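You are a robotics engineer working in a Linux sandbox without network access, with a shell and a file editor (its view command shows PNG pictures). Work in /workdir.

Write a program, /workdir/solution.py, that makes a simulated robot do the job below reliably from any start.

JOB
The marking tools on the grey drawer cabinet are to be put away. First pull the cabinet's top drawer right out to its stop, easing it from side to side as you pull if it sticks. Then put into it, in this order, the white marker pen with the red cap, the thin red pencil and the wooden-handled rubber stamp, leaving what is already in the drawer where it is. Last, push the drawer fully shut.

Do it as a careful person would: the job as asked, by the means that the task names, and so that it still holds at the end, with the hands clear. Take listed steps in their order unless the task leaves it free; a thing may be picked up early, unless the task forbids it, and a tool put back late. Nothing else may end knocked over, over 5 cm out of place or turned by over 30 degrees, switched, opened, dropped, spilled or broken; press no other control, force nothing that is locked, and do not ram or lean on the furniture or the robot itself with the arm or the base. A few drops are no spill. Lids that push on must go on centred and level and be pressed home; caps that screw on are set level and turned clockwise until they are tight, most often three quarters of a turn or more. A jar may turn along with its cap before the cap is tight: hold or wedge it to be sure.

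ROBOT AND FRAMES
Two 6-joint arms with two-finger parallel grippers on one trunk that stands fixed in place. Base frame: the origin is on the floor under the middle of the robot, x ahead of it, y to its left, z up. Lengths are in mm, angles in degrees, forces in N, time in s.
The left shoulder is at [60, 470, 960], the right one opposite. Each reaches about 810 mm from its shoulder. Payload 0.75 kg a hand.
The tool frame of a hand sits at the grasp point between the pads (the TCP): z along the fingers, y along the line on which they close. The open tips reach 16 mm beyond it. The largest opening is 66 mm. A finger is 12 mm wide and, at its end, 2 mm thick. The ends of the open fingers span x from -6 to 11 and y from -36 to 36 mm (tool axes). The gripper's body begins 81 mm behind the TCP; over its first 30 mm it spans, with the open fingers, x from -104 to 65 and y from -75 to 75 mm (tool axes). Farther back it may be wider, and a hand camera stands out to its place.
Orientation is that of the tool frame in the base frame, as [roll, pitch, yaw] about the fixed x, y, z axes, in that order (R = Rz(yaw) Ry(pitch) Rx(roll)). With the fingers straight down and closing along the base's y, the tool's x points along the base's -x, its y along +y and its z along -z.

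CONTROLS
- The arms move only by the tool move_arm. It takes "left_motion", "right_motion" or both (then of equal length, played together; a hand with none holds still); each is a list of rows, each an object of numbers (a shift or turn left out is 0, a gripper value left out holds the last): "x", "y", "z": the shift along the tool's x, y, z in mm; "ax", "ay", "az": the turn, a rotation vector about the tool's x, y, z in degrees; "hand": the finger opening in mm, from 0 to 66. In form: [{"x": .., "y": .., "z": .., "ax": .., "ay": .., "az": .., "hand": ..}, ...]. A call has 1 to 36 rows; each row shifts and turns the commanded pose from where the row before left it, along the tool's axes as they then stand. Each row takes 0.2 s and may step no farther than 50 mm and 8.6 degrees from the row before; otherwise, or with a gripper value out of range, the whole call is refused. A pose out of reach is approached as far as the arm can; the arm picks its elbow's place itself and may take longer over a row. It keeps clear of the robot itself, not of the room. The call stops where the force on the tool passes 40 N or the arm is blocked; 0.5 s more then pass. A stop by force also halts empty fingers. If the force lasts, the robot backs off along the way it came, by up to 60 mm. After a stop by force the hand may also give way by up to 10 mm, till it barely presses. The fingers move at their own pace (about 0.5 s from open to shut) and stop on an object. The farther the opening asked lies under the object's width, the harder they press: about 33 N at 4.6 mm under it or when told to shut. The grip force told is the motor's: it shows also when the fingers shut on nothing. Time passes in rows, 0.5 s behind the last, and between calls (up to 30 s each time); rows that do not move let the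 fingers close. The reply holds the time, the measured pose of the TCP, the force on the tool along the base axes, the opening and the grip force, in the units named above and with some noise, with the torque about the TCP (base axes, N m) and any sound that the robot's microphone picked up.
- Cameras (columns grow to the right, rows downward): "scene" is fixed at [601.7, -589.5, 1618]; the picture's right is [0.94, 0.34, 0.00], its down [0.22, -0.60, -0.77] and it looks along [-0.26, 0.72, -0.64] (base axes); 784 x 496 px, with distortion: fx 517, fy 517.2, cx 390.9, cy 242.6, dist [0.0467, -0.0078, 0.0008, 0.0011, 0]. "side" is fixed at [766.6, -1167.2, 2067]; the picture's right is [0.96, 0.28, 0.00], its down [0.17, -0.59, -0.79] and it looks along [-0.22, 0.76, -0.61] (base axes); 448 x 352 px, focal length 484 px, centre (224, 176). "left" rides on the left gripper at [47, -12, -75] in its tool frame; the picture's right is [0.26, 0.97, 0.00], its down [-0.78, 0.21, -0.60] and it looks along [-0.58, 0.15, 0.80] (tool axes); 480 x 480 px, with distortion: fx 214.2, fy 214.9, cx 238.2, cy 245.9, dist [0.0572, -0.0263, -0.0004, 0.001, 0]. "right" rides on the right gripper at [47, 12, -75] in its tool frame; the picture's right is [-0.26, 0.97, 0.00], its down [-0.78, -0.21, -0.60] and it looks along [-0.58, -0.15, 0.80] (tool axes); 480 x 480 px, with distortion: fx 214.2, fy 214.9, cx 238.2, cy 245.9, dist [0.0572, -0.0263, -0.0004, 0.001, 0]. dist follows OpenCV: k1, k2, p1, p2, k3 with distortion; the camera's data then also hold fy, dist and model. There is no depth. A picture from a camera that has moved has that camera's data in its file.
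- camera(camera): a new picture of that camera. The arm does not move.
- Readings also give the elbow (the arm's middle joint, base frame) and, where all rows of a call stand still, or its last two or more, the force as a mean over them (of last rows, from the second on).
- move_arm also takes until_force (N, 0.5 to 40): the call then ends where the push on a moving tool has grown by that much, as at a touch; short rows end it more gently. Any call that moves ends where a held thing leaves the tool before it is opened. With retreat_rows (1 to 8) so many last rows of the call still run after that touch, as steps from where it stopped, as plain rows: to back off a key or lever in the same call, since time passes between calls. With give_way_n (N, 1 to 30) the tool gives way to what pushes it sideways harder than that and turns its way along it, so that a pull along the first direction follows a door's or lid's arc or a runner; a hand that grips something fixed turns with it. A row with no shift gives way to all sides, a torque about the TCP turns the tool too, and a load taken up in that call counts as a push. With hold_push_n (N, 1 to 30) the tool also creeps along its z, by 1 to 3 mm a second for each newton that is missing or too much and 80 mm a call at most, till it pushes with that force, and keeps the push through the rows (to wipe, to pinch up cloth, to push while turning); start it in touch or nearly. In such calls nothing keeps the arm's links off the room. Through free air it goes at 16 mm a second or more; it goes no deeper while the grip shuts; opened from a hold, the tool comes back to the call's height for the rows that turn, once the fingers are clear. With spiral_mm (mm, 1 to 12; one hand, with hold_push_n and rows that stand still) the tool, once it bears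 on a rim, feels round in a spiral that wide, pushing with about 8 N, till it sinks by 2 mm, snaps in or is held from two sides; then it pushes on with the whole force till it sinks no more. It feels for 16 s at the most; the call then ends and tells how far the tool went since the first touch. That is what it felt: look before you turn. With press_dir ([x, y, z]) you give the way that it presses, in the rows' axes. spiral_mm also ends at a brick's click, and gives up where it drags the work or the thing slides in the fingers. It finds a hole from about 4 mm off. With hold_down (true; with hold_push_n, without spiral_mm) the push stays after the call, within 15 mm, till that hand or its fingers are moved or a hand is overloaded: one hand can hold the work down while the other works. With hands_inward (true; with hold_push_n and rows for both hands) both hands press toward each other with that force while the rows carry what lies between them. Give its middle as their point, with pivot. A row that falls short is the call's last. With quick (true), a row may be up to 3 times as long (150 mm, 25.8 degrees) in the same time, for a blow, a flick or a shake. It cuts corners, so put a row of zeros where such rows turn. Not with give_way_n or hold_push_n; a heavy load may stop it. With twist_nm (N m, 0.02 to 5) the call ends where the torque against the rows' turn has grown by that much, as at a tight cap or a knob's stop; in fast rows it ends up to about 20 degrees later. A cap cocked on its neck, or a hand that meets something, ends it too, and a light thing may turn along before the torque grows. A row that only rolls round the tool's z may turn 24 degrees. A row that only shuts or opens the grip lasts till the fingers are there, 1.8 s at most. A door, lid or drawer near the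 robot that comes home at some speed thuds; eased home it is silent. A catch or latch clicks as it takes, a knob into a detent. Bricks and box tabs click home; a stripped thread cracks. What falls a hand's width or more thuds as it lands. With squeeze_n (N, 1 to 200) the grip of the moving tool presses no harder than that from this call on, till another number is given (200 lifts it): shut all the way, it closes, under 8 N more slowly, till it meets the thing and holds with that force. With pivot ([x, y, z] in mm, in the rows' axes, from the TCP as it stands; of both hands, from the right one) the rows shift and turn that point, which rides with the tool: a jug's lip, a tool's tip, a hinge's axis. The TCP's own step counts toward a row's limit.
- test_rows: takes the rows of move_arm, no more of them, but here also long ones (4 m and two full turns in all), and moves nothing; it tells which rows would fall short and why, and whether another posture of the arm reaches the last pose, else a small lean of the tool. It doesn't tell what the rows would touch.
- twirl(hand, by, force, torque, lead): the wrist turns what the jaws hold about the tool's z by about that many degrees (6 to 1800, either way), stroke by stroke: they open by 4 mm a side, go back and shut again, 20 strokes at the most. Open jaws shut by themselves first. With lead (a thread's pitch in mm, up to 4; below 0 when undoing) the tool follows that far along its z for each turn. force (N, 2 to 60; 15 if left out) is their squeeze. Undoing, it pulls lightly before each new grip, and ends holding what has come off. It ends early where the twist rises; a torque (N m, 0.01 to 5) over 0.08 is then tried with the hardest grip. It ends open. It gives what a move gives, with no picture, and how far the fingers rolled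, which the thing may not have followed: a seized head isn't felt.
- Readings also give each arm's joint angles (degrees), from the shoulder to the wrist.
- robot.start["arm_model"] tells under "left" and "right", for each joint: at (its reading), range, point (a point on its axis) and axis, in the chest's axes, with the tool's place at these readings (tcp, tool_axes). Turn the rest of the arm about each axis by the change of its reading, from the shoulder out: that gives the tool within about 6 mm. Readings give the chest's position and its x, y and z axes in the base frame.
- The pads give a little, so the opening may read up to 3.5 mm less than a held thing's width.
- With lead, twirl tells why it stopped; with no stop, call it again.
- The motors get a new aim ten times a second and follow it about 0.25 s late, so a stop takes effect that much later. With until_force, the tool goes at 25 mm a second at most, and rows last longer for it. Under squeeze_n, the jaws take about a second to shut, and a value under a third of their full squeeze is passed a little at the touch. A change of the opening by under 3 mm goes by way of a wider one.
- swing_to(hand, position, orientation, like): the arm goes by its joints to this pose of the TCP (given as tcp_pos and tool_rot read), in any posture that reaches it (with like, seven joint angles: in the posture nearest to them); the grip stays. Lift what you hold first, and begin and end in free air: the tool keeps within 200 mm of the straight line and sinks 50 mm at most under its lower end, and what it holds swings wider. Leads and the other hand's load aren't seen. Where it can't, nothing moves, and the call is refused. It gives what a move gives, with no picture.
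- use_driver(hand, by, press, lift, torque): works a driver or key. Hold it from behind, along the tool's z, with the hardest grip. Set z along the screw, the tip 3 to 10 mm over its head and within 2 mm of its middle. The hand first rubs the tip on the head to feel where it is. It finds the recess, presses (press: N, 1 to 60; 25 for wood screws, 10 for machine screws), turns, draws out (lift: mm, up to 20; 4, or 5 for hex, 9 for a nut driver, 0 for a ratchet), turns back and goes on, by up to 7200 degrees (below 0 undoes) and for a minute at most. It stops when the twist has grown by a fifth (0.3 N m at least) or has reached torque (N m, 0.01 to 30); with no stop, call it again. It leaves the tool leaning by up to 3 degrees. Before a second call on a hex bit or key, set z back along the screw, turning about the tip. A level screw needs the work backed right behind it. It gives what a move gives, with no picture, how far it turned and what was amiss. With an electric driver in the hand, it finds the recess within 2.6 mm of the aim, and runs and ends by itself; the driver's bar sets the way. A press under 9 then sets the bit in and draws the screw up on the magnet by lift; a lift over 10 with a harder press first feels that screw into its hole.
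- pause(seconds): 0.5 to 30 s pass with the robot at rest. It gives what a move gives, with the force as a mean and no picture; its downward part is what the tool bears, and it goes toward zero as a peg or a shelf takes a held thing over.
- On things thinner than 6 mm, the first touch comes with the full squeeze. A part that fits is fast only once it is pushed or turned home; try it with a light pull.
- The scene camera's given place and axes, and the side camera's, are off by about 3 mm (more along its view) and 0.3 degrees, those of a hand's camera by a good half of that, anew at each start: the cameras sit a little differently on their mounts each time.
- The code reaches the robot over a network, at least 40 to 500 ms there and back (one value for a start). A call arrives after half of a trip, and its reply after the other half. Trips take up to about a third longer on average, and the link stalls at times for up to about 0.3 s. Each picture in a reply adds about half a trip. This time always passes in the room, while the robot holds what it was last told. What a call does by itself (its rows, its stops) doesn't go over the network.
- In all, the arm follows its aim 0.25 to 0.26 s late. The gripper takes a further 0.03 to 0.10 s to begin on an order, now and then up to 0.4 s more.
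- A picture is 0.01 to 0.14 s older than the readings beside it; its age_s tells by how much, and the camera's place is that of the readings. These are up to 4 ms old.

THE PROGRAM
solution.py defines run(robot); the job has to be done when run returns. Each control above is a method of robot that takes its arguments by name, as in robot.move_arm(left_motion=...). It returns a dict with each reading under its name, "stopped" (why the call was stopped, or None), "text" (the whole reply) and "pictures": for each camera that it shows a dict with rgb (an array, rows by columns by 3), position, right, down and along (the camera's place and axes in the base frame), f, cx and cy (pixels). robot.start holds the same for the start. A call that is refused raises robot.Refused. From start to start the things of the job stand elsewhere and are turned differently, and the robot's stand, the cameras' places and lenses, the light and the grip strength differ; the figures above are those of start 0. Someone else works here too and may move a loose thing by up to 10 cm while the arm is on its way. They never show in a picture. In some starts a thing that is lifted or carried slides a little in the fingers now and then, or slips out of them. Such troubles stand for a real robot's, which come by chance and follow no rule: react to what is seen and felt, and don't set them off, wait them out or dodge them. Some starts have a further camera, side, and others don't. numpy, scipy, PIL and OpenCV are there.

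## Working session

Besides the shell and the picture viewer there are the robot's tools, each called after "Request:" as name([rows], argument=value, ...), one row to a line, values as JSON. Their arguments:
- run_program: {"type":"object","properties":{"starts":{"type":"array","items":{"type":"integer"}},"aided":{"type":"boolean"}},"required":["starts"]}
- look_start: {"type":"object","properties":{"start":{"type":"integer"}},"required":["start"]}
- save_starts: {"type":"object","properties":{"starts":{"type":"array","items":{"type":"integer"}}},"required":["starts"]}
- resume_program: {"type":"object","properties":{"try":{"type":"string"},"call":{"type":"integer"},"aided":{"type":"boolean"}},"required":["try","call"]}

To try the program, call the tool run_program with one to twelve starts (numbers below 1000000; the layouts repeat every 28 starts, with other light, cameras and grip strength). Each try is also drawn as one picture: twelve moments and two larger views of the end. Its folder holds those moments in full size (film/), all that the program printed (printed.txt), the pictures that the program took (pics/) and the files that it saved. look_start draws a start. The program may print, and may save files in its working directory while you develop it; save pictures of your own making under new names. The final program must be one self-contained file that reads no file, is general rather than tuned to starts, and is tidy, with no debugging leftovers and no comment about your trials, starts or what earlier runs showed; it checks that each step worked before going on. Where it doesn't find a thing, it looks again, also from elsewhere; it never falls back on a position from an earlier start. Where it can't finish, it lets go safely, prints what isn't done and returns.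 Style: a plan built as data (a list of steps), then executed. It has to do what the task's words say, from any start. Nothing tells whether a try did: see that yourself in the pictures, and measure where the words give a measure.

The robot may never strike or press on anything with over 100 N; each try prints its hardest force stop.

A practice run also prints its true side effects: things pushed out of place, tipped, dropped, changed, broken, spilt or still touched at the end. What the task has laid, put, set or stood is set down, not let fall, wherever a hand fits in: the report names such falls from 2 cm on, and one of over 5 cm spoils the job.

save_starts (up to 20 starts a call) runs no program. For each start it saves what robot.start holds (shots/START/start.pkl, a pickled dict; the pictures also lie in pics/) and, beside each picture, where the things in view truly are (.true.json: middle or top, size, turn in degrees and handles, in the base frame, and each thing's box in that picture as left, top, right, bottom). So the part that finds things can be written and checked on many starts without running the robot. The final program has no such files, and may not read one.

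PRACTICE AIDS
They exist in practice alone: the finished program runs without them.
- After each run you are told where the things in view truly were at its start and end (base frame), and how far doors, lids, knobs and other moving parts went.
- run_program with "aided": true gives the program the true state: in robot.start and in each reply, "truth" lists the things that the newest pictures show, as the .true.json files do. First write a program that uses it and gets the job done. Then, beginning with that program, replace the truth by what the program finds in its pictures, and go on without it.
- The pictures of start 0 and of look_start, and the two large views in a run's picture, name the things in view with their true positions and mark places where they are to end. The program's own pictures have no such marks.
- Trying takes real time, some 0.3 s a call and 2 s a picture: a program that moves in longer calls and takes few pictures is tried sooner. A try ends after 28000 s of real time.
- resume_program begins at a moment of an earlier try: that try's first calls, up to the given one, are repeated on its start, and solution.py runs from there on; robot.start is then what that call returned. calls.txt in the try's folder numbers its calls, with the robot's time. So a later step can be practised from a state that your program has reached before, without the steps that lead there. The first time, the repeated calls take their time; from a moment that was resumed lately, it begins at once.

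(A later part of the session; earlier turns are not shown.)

```bash
cd /workdir && ls -la . src dev runs && wc -l src/*.py && cat src/a_geom.py
```

```text
.:
total 88
drwxr-xr-x  8 agent agent  4096 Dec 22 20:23 .
drwxr-xr-x 22 root  root   4096 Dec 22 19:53 ..
drwxr-xr-x  2 agent agent  4096 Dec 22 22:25 dev
drwxr-xr-x  2 agent agent  4096 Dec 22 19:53 pics
drwxr-xr-x 18 agent agent  4096 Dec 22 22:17 runs
drwxr-xr-x 30 agent agent  4096 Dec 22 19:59 shots
-rw-r--r--  1 agent agent 54532 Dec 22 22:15 solution.py
drwxr-xr-x  2 agent agent  4096 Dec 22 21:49 src
drwxr-xr-x  3 agent agent  4096 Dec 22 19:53 start0

dev:
total 17604
drwxr-xr-x 2 agent agent    4096 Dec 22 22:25 .
drwxr-xr-x 8 agent agent    4096 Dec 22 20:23 ..
-rw-r--r-- 1 agent agent 1411874 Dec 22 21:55 a.png
-rw-r--r-- 1 agent agent 1928244 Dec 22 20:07 b.png
-rw-r--r-- 1 agent agent    3713 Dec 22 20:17 bot0.py
-rw-r--r-- 1 agent agent     455 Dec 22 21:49 build.py
-rw-r--r-- 1 agent agent    2879 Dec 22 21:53 common.py
-rw-r--r-- 1 agent agent    1143 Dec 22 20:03 e1.py
-rw-r--r-- 1 agent agent     906 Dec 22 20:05 e2.py
-rw-r--r-- 1 agent agent     862 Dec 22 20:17 e3.py
-rw-r--r-- 1 agent agent    1313 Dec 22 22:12 fake.py
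-rw-r--r-- 1 agent agent     972 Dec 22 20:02 geo0.py
-rw-r--r-- 1 agent agent    1465 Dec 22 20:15 geo1.py
-rw-r--r-- 1 agent agent    3226 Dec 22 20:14 kin0.py
-rwxr-xr-x 1 agent agent     476 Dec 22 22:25 lg.sh
-rw-r--r-- 1 agent agent    3178 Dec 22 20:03 lib0.py
-rw-r--r-- 1 agent agent    1812 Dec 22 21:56 log.py
-rw-r--r-- 1 agent agent 3175047 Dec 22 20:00 m0.png
-rw-r--r-- 1 agent agent 3128913 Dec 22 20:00 m12.png
-rw-r--r-- 1 agent agent 2958804 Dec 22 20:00 m18.png
-rw-r--r-- 1 agent agent 2191534 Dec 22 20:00 m24.png
-rw-r--r-- 1 agent agent 3037666 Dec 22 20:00 m6.png
-rw-r--r-- 1 agent agent     525 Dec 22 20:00 mm.py
-rw-r--r-- 1 agent agent    2391 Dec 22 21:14 o1.txt
-rw-r--r-- 1 agent agent    2350 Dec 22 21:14 o2.txt
-rw-r--r-- 1 agent agent      91 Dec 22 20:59 o3.txt
-rwxr-xr-x 1 agent agent      98 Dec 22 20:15 rep.sh
-rw-r--r-- 1 agent agent     237 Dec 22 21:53 show.py
-rw-r--r-- 1 agent agent     926 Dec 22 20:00 summ.py
-rw-r--r-- 1 agent agent     909 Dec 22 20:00 summ2.py
-rw-r--r-- 1 agent agent     562 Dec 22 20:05 t1.py
-rw-r--r-- 1 agent agent    1597 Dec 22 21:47 t10.py
-rw-r--r-- 1 agent agent    1085 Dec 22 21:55 t11.py
-rw-r--r-- 1 agent agent     289 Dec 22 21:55 t12.py
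-rw-r--r-- 1 agent agent     972 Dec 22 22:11 t13.py
-rw-r--r-- 1 agent agent     394 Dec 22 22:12 t14.py
-rw-r--r-- 1 agent agent    1030 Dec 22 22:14 t15.py
-rw-r--r-- 1 agent agent     789 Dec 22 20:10 t2.py
-rw-r--r-- 1 agent agent    2258 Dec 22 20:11 t3.py
-rw-r--r-- 1 agent agent    1805 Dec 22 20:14 t4.py
-rw-r--r-- 1 agent agent     407 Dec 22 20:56 t5.py
-rw-r--r-- 1 agent agent    2393 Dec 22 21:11 t6.py
-rw-r--r-- 1 agent agent     878 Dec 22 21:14 t7.py
-rw-r--r-- 1 agent agent     491 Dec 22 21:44 t8.py
-rw-r--r-- 1 agent agent     250 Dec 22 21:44 t9.py
-rw-r--r-- 1 agent agent     655 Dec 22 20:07 v1.py
-rw-r--r-- 1 agent agent     405 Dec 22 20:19 v2.py
-rw-r--r-- 1 agent agent    7421 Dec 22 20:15 vis0.py
-rw-r--r-- 1 agent agent    1140 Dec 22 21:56 x1.py
-rw-r--r-- 1 agent agent    1481 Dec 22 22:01 x2.py

runs:
total 72
drwxr-xr-x 18 agent agent 4096 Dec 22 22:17 .
drwxr-xr-x  8 agent agent 4096 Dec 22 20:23 ..
drwxr-xr-x  4 agent agent 4096 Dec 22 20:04 003_start3
drwxr-xr-x  4 agent agent 4096 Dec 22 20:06 004_start3
drwxr-xr-x  4 agent agent 4096 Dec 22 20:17 005_start4
drwxr-xr-x  4 agent agent 4096 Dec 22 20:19 006_start3
drwxr-xr-x  4 agent agent 4096 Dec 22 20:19 006_start4
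drwxr-xr-x  4 agent agent 4096 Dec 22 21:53 007_start0
drwxr-xr-x  4 agent agent 4096 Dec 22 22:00 008_start1
drwxr-xr-x  4 agent agent 4096 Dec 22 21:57 008_start17
drwxr-xr-x  4 agent agent 4096 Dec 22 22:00 008_start6
drwxr-xr-x  4 agent agent 4096 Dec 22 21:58 008_start9
drwxr-xr-x  4 agent agent 4096 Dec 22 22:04 009_start3
drwxr-xr-x  4 agent agent 4096 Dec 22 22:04 009_start5
drwxr-xr-x  4 agent agent 4096 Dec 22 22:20 010_start11
drwxr-xr-x  4 agent agent 4096 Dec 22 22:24 010_start17
drwxr-xr-x  4 agent agent 4096 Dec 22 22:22 010_start2
drwxr-xr-x  4 agent agent 4096 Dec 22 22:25 010_start9

src:
total 68
drwxr-xr-x 2 agent agent  4096 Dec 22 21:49 .
drwxr-xr-x 8 agent agent  4096 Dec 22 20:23 ..
-rw-r--r-- 1 agent agent 11919 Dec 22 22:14 a_geom.py
-rw-r--r-- 1 agent agent 16369 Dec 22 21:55 b_view.py
-rw-r--r-- 1 agent agent  7564 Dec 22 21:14 c_things.py
-rw-r--r-- 1 agent agent  7002 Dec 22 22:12 d_hand.py
-rw-r--r-- 1 agent agent  4390 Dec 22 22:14 e_room.py
-rw-r--r-- 1 agent agent  4335 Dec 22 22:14 f_drawer.py
  288 src/a_geom.py
  315 src/b_view.py
  176 src/c_things.py
  141 src/d_hand.py
   85 src/e_room.py
   94 src/f_drawer.py
 1099 total
"""Put the marker, the pencil and the stamp away in the top drawer of the grey cabinet.

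The cabinet's edges are the common reference: the fixed cameras find the cabinet, and each hand
camera measures against those edges how far its hand truly is from the arm's readings.
Lengths are in mm, angles in degrees. Cabinet axes: x to the right along its front, y from its
front to its back, z up from the floor.
"""
import re
from dataclasses import dataclass, replace
from itertools import product

import cv2
import numpy as np
from scipy import ndimage, optimize
from scipy.sparse import csgraph
from scipy.spatial.transform import Rotation

# ---------------------------------------------------------------- the cabinet and the tools

HALF_WIDTH, DEPTH, TOP, PANEL = 210.0, 450.0, 950.0, 22.0
FRONT_TOP, DRAWER_PITCH, FRONT_THICK = 929.0, 113.1, 15.0
TRAVEL = 365.0
FLOOR, RIM, INSIDE_HALF, INSIDE_DEPTH = 828.0, 900.0, 170.0, 392.0
BOW_HEIGHT, BOW_HALF, BOW_OUT, BOW_RADIUS = 874.0, 56.0, 41.5, 4.5

UP = np.array([0.0, 0.0, 1.0])


class Trouble(Exception):
    """A step could not be done."""


# ---------------------------------------------------------------- geometry

def unit(v):
    v = np.asarray(v, float)
    return v / np.linalg.norm(v, axis=-1, keepdims=True)


def dot(a, b):
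    return (a * b).sum(-1)


def turn(vector):
    """Rotation matrices for rotation vectors."""
    return Rotation.from_rotvec(np.asarray(vector, float), degrees=True).as_matrix()


def turn_vector(R):
    return Rotation.from_matrix(R).as_rotvec(degrees=True)


def heading(angle):
    a = np.radians(angle)
    return np.stack([np.cos(a), np.sin(a), np.zeros_like(a)], -1)


def tool_axes(z, y):
    """Tool orientations with the fingers along z, closing as nearly as may be along y."""
    z = unit(z)
    y = unit(y - dot(y, z)[..., None] * z)
    return np.stack([np.cross(y, z), y, z], -1)


def inverse(R):
    return np.swapaxes(R, -1, -2)


@dataclass
class Pose:
    """One pose or a stack of them."""
    p: np.ndarray
    R: np.ndarray

    def __getitem__(self, index):
        return Pose(self.p[index], self.R[index])

    def __matmul__(self, other):
        return Pose(self.p + (self.R @ other.p[..., None])[..., 0], self.R @ other.R)

    def inverse(self):
        return Pose(-(inverse(self.R) @ self.p[..., None])[..., 0], inverse(self.R))

    def place(self, points):
        return self.p[..., None, :] + np.asarray(points, float) @ inverse(self.R)

    def local(self, points):
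        return (points - self.p) @ self.R

    def shifted(self, by):
        return Pose(self.p + by, self.R)

    def backed(self, by):
        return Pose(self.p - by * self.R[..., 2], self.R)


BASE = Pose(np.zeros(3), np.eye(3))


class Box:
    def __init__(self, low, high, frame=BASE):
        low, high = np.array(low, float), np.array(high, float)
        self.frame = frame.shifted(frame.R @ (low + high) / 2)
        self.half = np.abs(high - low) / 2

    def distance(self, points):
        d = np.abs(self.frame.local(points)) - self.half
        x, y, z = np.moveaxis(d, -1, 0)
        outside = np.maximum(d, 0)
        return np.sqrt(dot(outside, outside)) + np.minimum(np.maximum(np.maximum(x, y), z), 0)

    def hides(self, eye, points):
        eye = self.frame.local(eye)
        ray = self.frame.local(points) - eye
        ray = np.where(np.abs(ray) < 1e-6, 1e-6, ray)
        a, b = (1 - self.half - eye) / ray, (self.half - 1 - eye) / ray
        enter, leave = np.minimum(a, b).max(-1), np.maximum(a, b).min(-1)
        return (enter < leave) & (enter < 1) & (leave > 0)


def clearance(points, boxes, enough=80.0):
    """Least distance, up to `enough`, from each set of points (last but one axis) to the boxes."""
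    sets = points.reshape(-1, *points.shape[-2:])
    middle = sets.mean(1)
    radius = np.linalg.norm(sets - middle[:, None], axis=-1).max(1, initial=0)
    least = np.full(len(sets), enough)
    for box in boxes:
        near = box.distance(middle) - radius < least
        least[near] = np.minimum(least[near], box.distance(sets[near]).min(-1, initial=enough))
    return least.reshape(points.shape[:-2])


def options(*choices):
    """Every combination of the choices, as one array for each."""
    return np.array(list(product(*choices)), float).T


def pinch(places, along, tilt, lean, flip):
    """Tool poses that close across a level line: from above, tilted about the line and leant along it."""
    tilt, lean = np.radians(tilt)[:, None], np.radians(lean)[:, None]
    z = (np.cross(UP, along) * np.sin(tilt) - UP * np.cos(tilt)) * np.cos(lean) + along * np.sin(lean)
    return Pose(places, tool_axes(z, np.cross(z, along) * flip[:, None]))


def box_frame(low, high, step=14):
    """Points along the twelve edges of a box."""
    ticks = [np.linspace(a, b, int(np.ceil((b - a) / step)) + 1) for a, b in zip(low, high)]
    grid = np.stack(np.meshgrid(*ticks), -1).reshape(-1, 3)
    return grid[((grid == low) | (grid == high)).sum(1) >= 2]


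def bow_point(x):
    """Centre line of the top drawer's handle with the drawer shut."""
    x = np.asarray(x, float)
    y = -BOW_OUT * (1 - np.minimum(np.abs(x) / BOW_HALF, 1) ** 3.2) ** (1 / 2.2)
    return np.stack([x, y, np.full_like(x, BOW_HEIGHT)], -1)


# ---------------------------------------------------------------- the arm and its gripper

JOINT_LOW = np.array([-160.0, 0, 25, -165, 14, -165])
JOINT_HIGH = np.array([160.0, 150, 150, 165, 121, 165])
JOINT_LEVER = np.array([8.0, 8, 6, 2, 3, 1.5])      # mm that the hand sweeps per degree, roughly
TIP, WIDE_OPEN = 16.0, 66.0
LINK_RADIUS = 38.0
GRIPPER_BODY = np.vstack([
    box_frame((-20, -75, -104), (25, 75, -76)),
    box_frame((30, -24, -90), (63, 24, -63)),
    box_frame((-106, -28, -138), (-30, 28, -88), 20),
    box_frame((-30, -32, -225), (30, 32, -104), 25)])


def finger_points(opening):
    """Points on both fingers in tool axes; the first half is one finger."""
    points = []
    for side, back in product((-1, 1), (0, 7, 14, 22, 30, 39, 48, 58, 68, 78, 88)):
        half = 6 + back * 0.33 if back < 75 else 21
        for x, y in product((-half, 0, half), (back * 0.07, min(2 + back * 0.43, 26))):
            points.append((x, side * (opening / 2 + y), TIP - back))
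    return np.array(points)


class Linkage:
    """Closed-form kinematics of an arm with its elbow up.

    Its angles: waist, rise of the upper arm, bend of the elbow, roll of the forearm,
    pitch of the wrist and spin of the tool.
    """

    def __init__(self, model, chest):
        shoulder, elbow, wrist = (np.array(model["point"][i], float) for i in (1, 3, 5))
        self.shoulder = chest + shoulder
        self.upper = np.linalg.norm(elbow - shoulder)
        self.fore = np.linalg.norm(wrist - elbow)
        self.hand = np.linalg.norm(np.array(model["tcp"]) - wrist)

    @staticmethod
    def link_axes(waist, rise):
        along = np.stack([np.cos(waist) * np.cos(rise), np.sin(waist) * np.cos(rise), np.sin(rise)], -1)
        across = np.stack([-np.sin(waist), np.cos(waist), np.zeros_like(waist)], -1)
        return along, across, np.cross(across, along)

    def angles(self, pose):
        y, z = pose.R[..., 1], pose.R[..., 2]
        d = pose.p - self.hand * z - self.shoulder
        span = np.linalg.norm(d, axis=-1)
        waist = np.arctan2(d[..., 1], d[..., 0])
        a, b = self.upper, self.fore
        rise = np.arcsin(d[..., 2] / span) + np.arccos(np.clip((a * a + span ** 2 - b * b) / (2 * a * span), -1, 1))
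        bend = np.arccos(np.clip((span ** 2 - a * a - b * b) / (2 * a * b), -1, 1))
        along, across, under = self.link_axes(waist, rise - bend)
        pitch = np.arccos(np.clip(dot(z, along), -1, 1))
        roll = np.arctan2(-dot(z, across), dot(z, under))
        hinge = across * np.cos(roll)[..., None] + under * np.sin(roll)[..., None]
        spin = np.arctan2(dot(np.cross(hinge, y), z), dot(hinge, y))
        return np.degrees(np.stack([waist, rise, bend, roll, pitch, spin], -1))

    def forward(self, angles):
        """The tool's pose, and points along the middle of the links."""
        q = np.moveaxis(np.radians(angles), -1, 0)
        cos, sin = np.cos(q)[..., None], np.sin(q)[..., None]
        elbow = self.shoulder + self.upper * self.link_axes(q[0], q[1])[0]
        along, across, under = self.link_axes(q[0], q[1] - q[2])
        wrist = elbow + self.fore * along
        hinge = across * cos[3] + under * sin[3]
        z = along * cos[4] + np.cross(hinge, along) * sin[4]
        y = hinge * cos[5] + np.cross(z, hinge) * sin[5]
        t = np.linspace(0, 1, 9)[:, None]
        links = np.concatenate([self.shoulder + (elbow - self.shoulder)[..., None, :] * t[3:],
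                                elbow[..., None, :] + (wrist - elbow)[..., None, :] * t], -2)
        return Pose(wrist + self.hand * z, np.stack([np.cross(y, z), y, z], -1)), links

    def slack(self, pose):
        """Degrees left to the nearest joint limit; below zero, the pose is out of reach."""
        q = self.angles(pose)
        return np.minimum(q - JOINT_LOW, JOINT_HIGH - q).min(-1)

    def clearance(self, angles, points, boxes):
        """Least distance from the links and from these points of the tool to the boxes."""
        tool, links = self.forward(angles)
        return np.minimum(clearance(tool.place(points), boxes), clearance(links, boxes) - LINK_RADIUS)

    def boxes(self, pose):
        """The room that the arm takes up."""
        links = self.forward(self.angles(pose))[1]
        boxes = [Box((-106, -75, -225), (65, 75, -70), pose), Box((-25, -50, -70), (25, 50, TIP), pose)]
        for start, end in ((self.shoulder, links[5]), (links[5], links[-1])):
            frame = Pose(start, tool_axes(end - start, np.cross(UP, links[-1] - self.shoulder)))
            boxes.append(Box((-30, -30, -30), (30, 30, np.linalg.norm(end - start) + 30), frame))
        return boxes

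    def route(self, start, goal, points, boxes, margin):
        """Joint angles, closely spaced, along the shortest way found that keeps the margin."""
        steps = list(product((0, 35, 80, 150), (0, 50)))
        nodes = np.array([self.angles(end.shifted(UP * up).backed(back)) for up, back in steps for end in (start, goal)])
        rng = np.random.default_rng(0)
        scattered = nodes[0] + rng.random((260, 1)) * (nodes[1] - nodes[0])
        scattered += rng.normal(size=(260, 6)) * rng.random((260, 1)) * [30, 30, 30, 45, 40, 45]
        nodes = np.vstack([nodes, np.clip(scattered, JOINT_LOW, JOINT_HIGH)])
        room = self.clearance(nodes, points, boxes)
        ends, shortfall = nodes[:2], margin + 2 - room[:2]

        def needed(angles):
            away = np.linalg.norm((angles[:, None] - ends) * JOINT_LEVER, axis=-1)
            return margin - np.maximum(shortfall - 0.1 * away, 0).max(1)

        within = ((nodes >= np.minimum(JOINT_LOW, ends.min(0))) & (nodes <= np.maximum(JOINT_HIGH, ends.max(0)))).all(1)
        nodes = nodes[within & (room > needed(nodes))]
        lengths = np.linalg.norm((nodes[:, None] - nodes) * JOINT_LEVER, axis=-1) + 20
        legs = {}
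        for _ in range(600):
            before = csgraph.dijkstra(lengths, indices=1, return_predecessors=True)[1]
            way = [0]
            while way[-1] > 1 or len(way) == 1:
                way.append(before[way[-1]])
            if way[-1] < 0:
                break
            for a, b in zip(way, way[1:]):
                if (a, b) not in legs:
                    leg = np.linspace(nodes[a], nodes[b], int(lengths[a, b] / 12) + 2)
                    if (self.clearance(leg, points, boxes) < needed(leg)).any():
                        lengths[a, b] = lengths[b, a] = np.inf
                        break
                    legs[a, b] = leg
            else:
                return np.vstack([legs[pair] for pair in zip(way, way[1:])])
        raise Trouble("no free way for the arm")
```

```bash
cd /workdir && cat src/b_view.py src/c_things.py
```

```text
# ---------------------------------------------------------------- pictures

class View:
    """A picture with its camera; `seen` marks the pixels that the robot itself doesn't cover."""

    def __init__(self, picture):
        self.rgb = np.asarray(picture["rgb"])
        u, _, vt = np.linalg.svd(np.column_stack([picture["right"], picture["down"], picture["along"]]))
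        self.pose = Pose(np.array(picture["position"], float), u @ vt)
        self.lens = np.array([[picture["f"], 0, picture["cx"]],
                              [0, picture.get("fy", picture["f"]), picture["cy"]], [0, 0, 1.0]])
        self.dist = np.array(picture.get("dist", np.zeros(5)), float)
        self.grey = np.log(self.rgb.astype(np.float32).mean(2) + 12)
        self.seen = np.ones(self.grey.shape, np.uint8)
        self.pivot = None       # the grasp point, if a hand carries the camera

    def project(self, points):
        c = self.pose.local(np.asarray(points, float))
        depth = np.maximum(c[..., 2], 1e-3)
        x, y = c[..., 0] / depth, c[..., 1] / depth
        k1, k2, p1, p2, k3 = self.dist
        r2 = np.minimum(x * x + y * y, 2.6)
        gain = 1 + r2 * (k1 + r2 * (k2 + r2 * k3))
        xc, yc = np.clip(x, -2, 2), np.clip(y, -2, 2)
        u = x * gain + 2 * p1 * xc * yc + p2 * (r2 + 2 * xc * xc)
        v = y * gain + 2 * p2 * xc * yc + p1 * (r2 + 2 * yc * yc)
        return np.stack([u, v], -1) * np.diag(self.lens)[:2] + self.lens[:2, 2]

    def on_level(self, pixels, height):
        """Where the rays through these pixels meet a level plane (NaN where they don't)."""
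        flat = cv2.undistortPoints(np.asarray(pixels, float).reshape(-1, 1, 2), self.lens, self.dist)[:, 0]
        rays = np.column_stack([flat, np.ones(len(flat))]) @ self.pose.R.T
        reach = (height - self.pose.p[2]) / rays[:, 2]
        return self.pose.p + rays * np.where(reach > 0, reach, np.nan)[:, None]

    @staticmethod
    def sample(image, pixels):
        return ndimage.map_coordinates(image, [pixels[..., 1], pixels[..., 0]], order=1)

    def warp(self, image, points):
        """The image as it falls on a two-dimensional grid of points."""
        pixels = np.clip(self.project(points), -1e4, 1e4).astype(np.float32)
        return cv2.remap(image, pixels[..., 0], pixels[..., 1], cv2.INTER_LINEAR)

    def cover(self, points, rim=3):
        hull = cv2.convexHull(np.clip(self.project(points), -3000, 3000).astype(np.int32))
        cv2.fillConvexPoly(self.seen, hull, 0)
        cv2.polylines(self.seen, [hull], True, 0, 2 * rim + 1)


def nudged(pose, change, pivot):
    """The pose shifted by change[:3] and turned by change[3:] about the pivot."""
    R = turn(change[3:])
    return Pose(pivot + R @ (pose.p - pivot) + change[:3], R @ pose.R)


# ---------------------------------------------------------------- matching the cabinet's edges

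STEP, SEAM, CREASE = range(3)


@dataclass
class Edge:
    start: tuple
    end: tuple
    kind: int
    face: tuple = None
    slides: bool = False


def cabinet_edges(out):
    """The edges that show with the top drawer pulled out by `out`, in cabinet axes."""
    w, inner, front, top = HALF_WIDTH, HALF_WIDTH - PANEL, (0, -1, 0), (0, 0, 1)
    edges = [Edge((-w, DEPTH, TOP), (w, DEPTH, TOP), STEP), Edge((-w, 0, TOP), (w, 0, TOP), CREASE)]
    is_shut = out < 3
    for s in (-1, 1):
        seam_top = TOP if is_shut else FRONT_TOP - DRAWER_PITCH
        edges += [Edge((s * w, 0, TOP), (s * w, DEPTH, TOP), CREASE),
                  Edge((s * inner, 0, TOP), (s * inner, DEPTH, TOP), SEAM, top),
                  Edge((s * w, 0, TOP), (s * w, 0, 30), CREASE),
                  Edge((s * (inner - 0.8), 0, seam_top), (s * (inner - 0.8), 0, 30), SEAM, front)]
    for k in range(0 if is_shut else 2, 5):
        z = FRONT_TOP - k * DRAWER_PITCH
        edges.append(Edge((-inner, 0, z), (inner, 0, z), SEAM, front))
    if is_shut:
        return edges
    x, high, low = inner - 2, FRONT_TOP - 2, FRONT_TOP - DRAWER_PITCH + 1
    w, near, far = INSIDE_HALF, FRONT_THICK - out, FRONT_THICK + INSIDE_DEPTH - out
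    edges += [Edge((-inner, 0, TOP - PANEL), (inner, 0, TOP - PANEL), STEP, front),
              Edge((-x, near, high), (x, near, high), CREASE, top, True),
              Edge((-x, -out, high), (x, -out, high), CREASE, None, True),
              Edge((-x, -out, low), (x, -out, low), STEP, front, True),
              Edge((-w, near, RIM), (w, near, RIM), STEP, (0, 1, 0), True),
              Edge((-w, far, FLOOR), (w, far, FLOOR), CREASE, top, True)]
    for s in (-1, 1):
        edges += [Edge((s * x, -out, high), (s * x, -out, low), CREASE, front, True),
                  Edge((s * (w + 1), near, RIM), (s * (w + 1), far, RIM), CREASE, top, True),
                  Edge((s * w, near, FLOOR), (s * w, far, FLOOR), CREASE, top, True)]
    return edges


def cabinet_solids(cabinet, out):
    """The cabinet's top and body, and the front, floor and sides of its top drawer."""
    drawer, x = cabinet.shifted(-out * cabinet.R[:, 1]), HALF_WIDTH - PANEL - 2
    low, far = FRONT_TOP - DRAWER_PITCH + 1, FRONT_THICK + INSIDE_DEPTH
    boxes = [Box((-HALF_WIDTH, 0, TOP - PANEL), (HALF_WIDTH, DEPTH, TOP), cabinet),
             Box((-HALF_WIDTH, 0, 0), (HALF_WIDTH, DEPTH, FLOOR), cabinet),
             Box((-x, 0, low), (x, FRONT_THICK, FRONT_TOP - 2), drawer),
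             Box((-x, 0, low), (x, far, FLOOR), drawer),
             Box((-x, far, low), (x, far + 30, TOP), drawer)]
    for s in (-1, 1):
        boxes += [Box((s * (x + 2), 0, 0), (s * HALF_WIDTH, DEPTH, TOP), cabinet),
                  Box((s * INSIDE_HALF, 0, low), (s * (INSIDE_HALF + 4), far, RIM), drawer)]
    return boxes


def edge_samples(view, cabinet, out, gap):
    """Visible points on the edges, about `gap` pixels apart: place, direction, kind, slides."""
    solids = cabinet_solids(cabinet, out)
    rows = [np.zeros((0, 8))]
    for edge in cabinet_edges(out):
        start, end = cabinet.place([edge.start, edge.end])
        length = np.linalg.norm(end - start)
        along = (end - start) / length
        points = start + np.outer(np.arange(5, length - 4, 1.5), along)
        pixels = view.project(points)
        visible = view.sample(view.seen, pixels) > 0
        for solid in solids:
            visible &= ~solid.hides(view.pose.p, points)
        if edge.face is not None:
            visible &= unit(view.pose.p - points) @ (cabinet.R @ edge.face) > 0.17
        if visible.sum() < 2:
            continue
        steps = np.minimum(np.linalg.norm(np.diff(pixels[visible], axis=0), axis=1), gap)
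        points = points[visible][np.unique(np.r_[0, np.cumsum(steps)] // gap, return_index=True)[1]]
        rows.append(np.column_stack([points, np.tile([*along, edge.kind, edge.slides], (len(points), 1))]))
    rows = np.vstack(rows)
    return rows[:, :3], rows[:, 3:6], rows[:, 6].astype(int), rows[:, 7]


def edge_strength(view, points, along, kinds, reach):
    """For each edge point: its normal in the picture, and the edge's strength over the grain
    at every half pixel up to `reach` pixels to either side."""
    pixels = view.project(points)
    tangent = unit(view.project(points + along * 0.5) - pixels + 1e-9)
    normal = tangent[:, ::-1] * [1, -1]
    across = np.arange(-reach - 6, reach + 6.1, 0.5)
    at = (pixels[:, None, None] + across[:, None, None] * normal[:, None, None]
          + np.linspace(-4, 4, 7)[:, None] * tangent[:, None, None])
    profile = ndimage.gaussian_filter1d(view.sample(view.grey, at).mean(2), 1.0, axis=1)
    valid = ndimage.minimum_filter1d(view.sample(view.seen, at[:, :, 3]), 17, axis=1) > 0
    side = {k: np.roll(profile, -k, 1) for k in (-8, -5, -2, 2, 5, 8)}
    near, far = side[2] - side[-2], side[5] + side[8] - side[-5] - side[-8]
    step = np.where(near * far > 0, np.minimum(np.abs(near), 0.6 * np.abs(far)), 0)
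    seam = 1.5 * np.maximum(np.minimum(side[5], side[-5]) - profile, 0)
    ridge = 1.5 * np.maximum(profile - np.maximum(side[5], side[-5]), 0)
    strength = np.choose(kinds[:, None], [step, seam, np.maximum(step, ridge)]) * valid
    grain = max(np.median(np.abs(near)[valid]) if valid.any() else 1.0, 0.004)
    return normal, (strength / grain)[:, 12:-12]


def edge_motion(view, points, normal, pivot, slide):
    """Pixels that each edge point moves across its edge per unit of the camera's shift and turn
    and of the drawer's slide."""
    moves = [-e + 0 * points for e in np.eye(3)]
    moves += [-np.cross(np.radians(e), points - pivot) for e in np.eye(3)] + [slide]
    pixels = view.project(points)
    return np.column_stack([dot(view.project(points + 0.05 * m) - pixels, normal) / 0.05 for m in moves])


def search_alignment(strength, motion, now, prior, spread, rng):
    """Random search, from coarse to fine, for the change that lays most edges on strong ones."""
    reach = (strength.shape[1] - 1) / 4
    merit = strength ** 2 / (strength ** 2 + 25)
    merit -= 0.5 * merit.mean(1, keepdims=True)
    tries = now + rng.normal(size=(6000, len(now))) * prior * spread
    tries[0] = now
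    doubt = np.linalg.norm(motion * prior * spread, axis=1).mean()
    for blur in (b for b in (6, 4, 2.8, 2, 1.4, 1, 0.7) if b <= max(doubt / 2.5, 1)):
        soft = ndimage.gaussian_filter1d(ndimage.maximum_filter1d(merit, int(blur * 2) | 1, axis=1), blur * 1.5, axis=1)
        soft[:, [0, -1]] = 0
        scatter = np.linalg.inv(4 * motion.T @ motion / len(motion) / blur ** 2 + np.diag(12 / (prior * spread) ** 2))
        for _ in range(2):
            bins = np.clip(np.rint(((tries - now) @ motion.T + reach) * 2).astype(int), 0, soft.shape[1] - 1)
            score = soft[np.arange(len(soft)), bins].sum(1) - ((tries / prior) ** 2).sum(1)
            best = tries[np.argsort(-score)[:60]]
            noise = rng.normal(size=(1800, len(now))) @ np.linalg.cholesky(scatter).T
            tries = np.vstack([best, np.repeat(best, 30, 0) + noise])
    return best[0]


def nearest_peaks(strength, window):
    """Offset in pixels and height of the strength's peak next to each edge point."""
    offsets = np.arange(strength.shape[1]) / 2 - (strength.shape[1] - 1) / 4
    rows, last = np.arange(len(strength)), len(offsets) - 2
    k = np.argmax(strength * np.exp(-(offsets / window) ** 2 / 2), 1).clip(1, last)
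    k = (k - 1 + np.argmax([strength[rows, k + i] for i in (-1, 0, 1)], 0)).clip(1, last)
    a, b, c = (strength[rows, k + i] for i in (-1, 0, 1))
    return offsets[k] + 0.5 * np.clip(0.5 * (a - c) / np.minimum(a - 2 * b + c, -1e-6), -1, 1), b


@dataclass
class Fit:
    change: np.ndarray      # shift and turn of the camera about the pivot, slide of the drawer
    doubt: np.ndarray       # their covariance
    matched: int
    share: float
    drawer_share: float

    @property
    def is_good(self):
        return self.matched >= 25 and self.share > 0.3


def align(view, cabinet, out, pivot, prior):
    """Move the view's camera (and the drawer) till the cabinet's edges lie on the picture's."""
    prior, origin, change = np.array(prior, float), view.pose, np.zeros(7)
    rng = np.random.default_rng(0)
    for spread, window in ((1, 0), (0.25, 0), (0, 3), (0, 2.5), (0, 2), (0, 2)):
        view.pose = nudged(origin, change[:6], pivot)
        slid = out + change[6] if out > 10 else out
        points, along, kinds, slides = edge_samples(view, cabinet, slid, 9 if spread else 6)
        if len(points) < 12:
            view.pose = origin
            return Fit(np.zeros(7), np.diag(prior ** 2), 0, 0.0, 0.0)
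        normal, strength = edge_strength(view, points, along, kinds, int(8 + 36 * spread) if spread else 4)
        motion = edge_motion(view, points, normal, pivot, -np.outer(slides, cabinet.R[:, 1]))
        if spread:
            change = search_alignment(strength, motion, change, prior, spread, rng)
            continue
        offset, peak = nearest_peaks(strength, window)
        trust, step = peak ** 2 / (peak ** 2 + 25) * (peak > 2.5), np.zeros(7)
        for _ in range(4):
            weight = trust / (1 + ((offset - motion @ step) / (0.35 * window)) ** 2) ** 2 / 1.5 ** 2
            information = (motion.T * weight) @ motion + np.diag(prior ** -2)
            step = np.linalg.solve(information, motion.T @ (weight * offset) - change / prior ** 2)
        change = change + step
    view.pose = nudged(origin, change[:6], pivot)
    matched = (trust > 0.3) & (np.abs(offset - motion @ step) < 1.2)
    view.debug = (view.project(points), matched)  #DEV
    return Fit(change, np.linalg.inv(information), int(matched.sum()), matched.mean(),
               (matched * slides).sum() / max(slides.sum(), 10))


def cabinet_guesses(view, shoulders, count=4):
    """Likely poses of the cabinet, from straight lines that form its top and its drawer gaps."""
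    contrast = np.clip((view.grey - np.log(20)) * 130, 0, 255).astype(np.uint8)
    lines = cv2.createLineSegmentDetector(quant=1.2).detect(contrast)[0]
    if lines is None:
        return []
    lines = lines.reshape(-1, 2, 2)
    long = np.linalg.norm(lines[:, 0] - lines[:, 1], axis=1) > 10
    lines = lines[long & (view.sample(view.seen, lines.mean(1)) > 0)]
    skew, thickness = (0.06, 2) if view.pivot is None else (0.13, 5)
    levels = [TOP] + [FRONT_TOP - k * DRAWER_PITCH for k in range(4)]
    ends = [np.nan_to_num(view.on_level(lines, z), nan=1e5).reshape(-1, 2, 3) for z in levels]
    cell, size = 6.0, 500
    wide, deep = round(HALF_WIDTH / cell), round(DEPTH / cell)
    x, y = np.meshgrid(*[(np.arange(size) - size // 2) * cell] * 2)
    guesses = []
    for yaw in np.arange(0, 360, 2.5):
        R = turn(UP * yaw)

        def run(level, axis, length):
            local = ends[level] @ R
            d = np.abs(local[:, 1] - local[:, 0])
            aligned = (d[:, 1 - axis] < skew * d[:, axis] + 2) & (np.abs(local).max((1, 2)) < 3000)
            drawn = np.zeros((size, size), np.uint8)
            cells = np.rint(local[aligned, :, :2] / cell + size // 2).astype(np.int32)
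            cv2.polylines(drawn, list(cells), False, 1, thickness)
            return cv2.blur(drawn.astype(np.float32), (length, 1) if axis == 0 else (1, length))

        across, sides = run(0, 0, 2 * wide), np.roll(run(0, 1, deep), -deep // 2, 0)
        score = across + np.roll(across, -deep, 0) + np.roll(sides, wide, 1) + np.roll(sides, -wide, 1)
        score += 0.4 * sum(run(level, 0, 2 * wide - 8) for level in range(1, 5)) * (y > view.pose.p @ R[:, 1])
        local = shoulders @ R
        score *= (y + DEPTH > local[:, 1].max() + 80) & (np.min([np.hypot(x - s[0], y - s[1]) for s in local], 0) < 900)
        best = np.unravel_index(np.argmax(score), score.shape)
        guesses.append((score[best], Pose(R @ [x[best], y[best], 0], R)))
    chosen = []
    for _, pose in sorted(guesses, key=lambda guess: -guess[0]):
        if all(np.linalg.norm(pose.p - other.p) > 40 for other in chosen):
            chosen.append(pose)
    return chosen[:count]


def fit_cabinet(view, guess):
    """The upright cabinet near the guess that suits the view best, and how well it does."""
    origin = view.pose
    if view.pivot is None:
        fit = align(view, guess, 0, guess.place([(0, DEPTH / 2, TOP)])[0], (14, 14, 3, 0.3, 0.3, 2.2, 1))
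    else:
        fit = align(view, guess, 0, view.pivot, (14, 14, 5, 2.5, 2.5, 3.5, 1))
    moved, view.pose = origin @ view.pose.inverse() @ guess, origin
    middle = moved.place([(0, DEPTH / 2, TOP)])[0]
    R = turn(UP * np.degrees(np.arctan2(moved.R[1, 0], moved.R[0, 0])))
    return Pose((middle - R[:, 1] * DEPTH / 2) * [1, 1, 0], R), fit


def locate_cabinet(views, shoulders):
    """The pose of the cabinet that all views agree on best, and the evidence for it."""
    best = (None, 0.0)
    for source in views:
        for guess in cabinet_guesses(source, shoulders):
            guess, fit = fit_cabinet(source, guess)
            if fit.share < 0.35 or (best[0] is not None and np.linalg.norm(guess.p - best[0].p) < 8):
                continue
            fits = [fit_cabinet(view, guess) for view in views]
            merits = np.array([fit.matched * fit.share ** 2 for _, fit in fits])
            steady = merits * [1 if view.pivot is None else 0.15 for view in views]
            if merits.sum() > best[1]:
                best = (fits[np.argmax(steady)][0], merits.sum())
    return best


# ---------------------------------------------------------------- finding the tools

RED, WHITE, WOOD = range(3)


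def rod(start, end, radius):
    """A cylinder along x."""
    ring = radius * heading(np.arange(0, 360, 22.5))[:, [2, 0, 1]]
    return np.vstack([ring + [start, 0, 0], ring + [end, 0, 0]])


def ball(x, radius):
    return np.vstack([rod(x - radius * np.sin(a), x + radius * np.sin(a), radius * np.cos(a))
                      for a in np.radians([0, 22, 44, 66, 88])])


def block(low, high):
    return np.array(list(product(*zip(low, high))), float)


@dataclass(eq=False)
class Shape:
    """A tool at rest. Its origin is where it is gripped; one that lies has its length along x."""
    parts: list             # convex parts as (points, colour); the first is the one to look for
    low: tuple              # corners of its bounding box
    high: tuple
    width: float            # between the fingers
    shifts: tuple = (0,)    # how far from the origin it may be gripped
    upright: bool = False

    @property
    def height(self):
        return -self.low[2]

    def box(self, pose, margin=0):
        return Box(np.subtract(self.low, margin), np.add(self.high, margin), pose)

    def outline(self):
        return box_frame(self.low, self.high, 12)


def stamp_parts(R, origin):
    parts = [ball(62, 14.6), block((5, -29, -14), (22, 29, 14)), rod(24, 49, 7.5)]
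    return [((part - [origin, 0, 0]) @ R.T, WOOD) for part in parts]


SHAPES = {
    "marker": [Shape([(rod(20, 67, 9), RED), (rod(-59, 18, 8.5), WHITE), (rod(-67, -60, 8), RED)],
                     (-68, -9, -9), (68, 9, 9), 17.5, (0, -14, 14, -28, 28))],
    "pencil": [Shape([(rod(-65, 73, 3.8), RED), (rod(74, 81, 2.5), WOOD), (rod(-77, -66, 3.5), WHITE)],
                     (-86, -4, -4), (86, 4, 4), 7.5, (0, -15, 15, -30, 30, -45, 45))],
    "stamp": [Shape(stamp_parts(turn([0, 0, 90]) @ turn([0, -90, 0]), 62),
                    (-30, -15, -62), (30, 15, 15), 29, upright=True),
              Shape(stamp_parts(np.eye(3), 35), (-35, -30, -15), (42, 30, 15), 15)],
}


@dataclass
class Sighting:
    shape: Shape
    pose: Pose
    quality: float          # how well the seen part matches, 1 at best
    seen: float             # share of it that is in view

    @property
    def merit(self):
        return self.quality * np.sqrt(self.seen)

    def box(self, margin=0):
        return self.shape.box(self.pose, margin)


def colour_features(rgb):
    """Red over green, green over blue, and brightness, all as logarithms."""
    log = np.log(cv2.GaussianBlur(rgb.astype(np.float32), (0, 0), 0.6) + 8)
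    return np.dstack([log[..., 0] - log[..., 1], log[..., 1] - log[..., 2], log.mean(2)])


def colour_evidence(view, grey):
    """Red, white and wood, each from -1 to 1 and 0 where unseen, given how the cabinet's grey shows."""
    a, b, light = np.moveaxis(colour_features(view.rgb) - grey, 2, 0)
    red = (a - 0.8 * np.maximum(b, 0) - 0.27) / 0.12
    white = np.minimum((light - 0.25) / 0.1, (0.2 - np.hypot(a, b)) / 0.06)
    wood = np.minimum.reduce([(b - 0.19) / 0.08, (a - 0.4 * b) / 0.04, -red, (light + 1.2) / 0.2])
    return (np.tanh([red, white, wood]) * view.seen).astype(np.float32)


def overlap(view, evidence, shape, pose):
    """Evidence summed over the tool's silhouette, the area of it that is seen, and its whole area."""
    hulls = [cv2.convexHull(np.clip(view.project(pose.place(points)), -700, 1400).astype(np.float32))[:, 0]
             for points, _ in shape.parts]
    corners = np.vstack(hulls)
    low = np.floor(corners.min(0) - 2).astype(int)
    size = np.ceil(corners.max(0) + 3).astype(int) - low
    fine = 3 if size.max() < 150 else 1
    window = (low + (size - 1) / 2).tolist()
    inside = cv2.getRectSubPix(np.pad(view.seen, 1), size.tolist(), [c + 1 for c in window])
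    total = seen = area = 0.0
    for colour in {colour for _, colour in shape.parts}:
        mask = np.zeros(size[::-1] * fine, np.uint8)
        for hull, (_, own) in zip(hulls, shape.parts):
            if own == colour:
                cv2.fillConvexPoly(mask, np.rint(((hull - low + 0.5) * fine - 0.5) * 16).astype(np.int32),
                                   255, cv2.LINE_AA, 4)
        mask = cv2.resize(mask, size.tolist(), interpolation=cv2.INTER_AREA) / (255 if colour != WHITE else 510)
        total += (mask * inside * cv2.getRectSubPix(evidence[colour], size.tolist(), window)).sum()
        seen += (mask * inside).sum()
        area += mask.sum()
    return total, seen, max(area, 1.0)


def fit_shape(view, evidence, shape, move, steps):
    """Best pose among move(parameters), searched from zero with first steps of these sizes."""
    area = overlap(view, evidence, shape, move(np.zeros(len(steps))))[2]

    def loss(x):
        return -overlap(view, evidence, shape, move(x * steps))[0] / area + 2e-4 * x @ x

    simplex = np.vstack([np.zeros(len(steps)), np.eye(len(steps))])
    best = optimize.minimize(loss, simplex[0], method="Nelder-Mead",
                             options=dict(initial_simplex=simplex, xatol=0.04, fatol=1e-3, maxfev=70 * len(steps))).x
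    pose = move(best * steps)
    total, seen, area = overlap(view, evidence, shape, pose)
    return Sighting(shape, pose, total / max(seen, 1.0), seen / area)


def probes(shape):
    """A few points inside the tool, with their colours and weights."""
    rows = []
    for points, colour in shape.parts:
        middle = points.mean(0)
        axis = np.argmax(np.ptp(points, axis=0))
        length = np.ptp(points[:, axis])
        for t in np.linspace(-0.42, 0.42, int(length // 12) + 2):
            rows.append([*(middle + np.eye(3)[axis] * t * length), colour, 0.5 if colour == WHITE else 1])
    rows = np.array(rows)
    return rows[:, :3], rows[:, 3].astype(int), rows[:, 4]


def find_shape(view, evidence, shape, level, allowed):
    """The best sighting of a tool that rests on this level, with its origin where allowed."""
    points, colours, weights = probes(shape)
    anchor, colour = shape.parts[0][0].mean(0), shape.parts[0][1]
    height = level + shape.height
    pixels = np.argwhere(evidence[colour] > 0.3)[:, ::-1]
    if len(pixels) < 8:
        return None
    places = view.on_level(pixels, height + anchor[2])
    places = places[~np.isnan(places[:, 0])]
    places = places[allowed(places, 60)]
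    places = places[np.unique(np.rint(places / 3), axis=0, return_index=True)[1]]
    if len(places) < 3:
        return None
    places = places[::len(places) // 700 + 1]
    R = turn(np.outer(np.arange(0, 360, 3.0), UP))
    tries = Pose(places[:, None] - R @ anchor, np.broadcast_to(R, (len(places), *R.shape)))
    score = np.zeros(tries.p.shape[:2])
    soft = [cv2.GaussianBlur(e, (0, 0), 0.8) for e in evidence]
    for point, own, weight in zip(points, colours, weights):
        score += weight * view.sample(soft[own], view.project(tries.p + R @ point))
    score[~allowed(tries.p, 0)] = -np.inf
    found = []
    for _ in range(2):
        best = np.unravel_index(np.argmax(score), score.shape)
        if score[best] < 0.15 * weights.sum():
            break
        first = tries[best]
        score[(np.linalg.norm(tries.p - first.p, axis=-1) < 15) & (R[:, :, 0] @ first.R[:, 0] > 0.8)] = -np.inf

        def move(x):
            return Pose(first.p + first.R @ [x[0], x[1], 0], turn(UP * x[2]) @ first.R)

        found.append(fit_shape(view, evidence, shape, move, np.array([4, 3, 14] if shape.upright else [4, 1.5, 2])))
    return max(found, key=lambda sighting: sighting.merit, default=None)
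```

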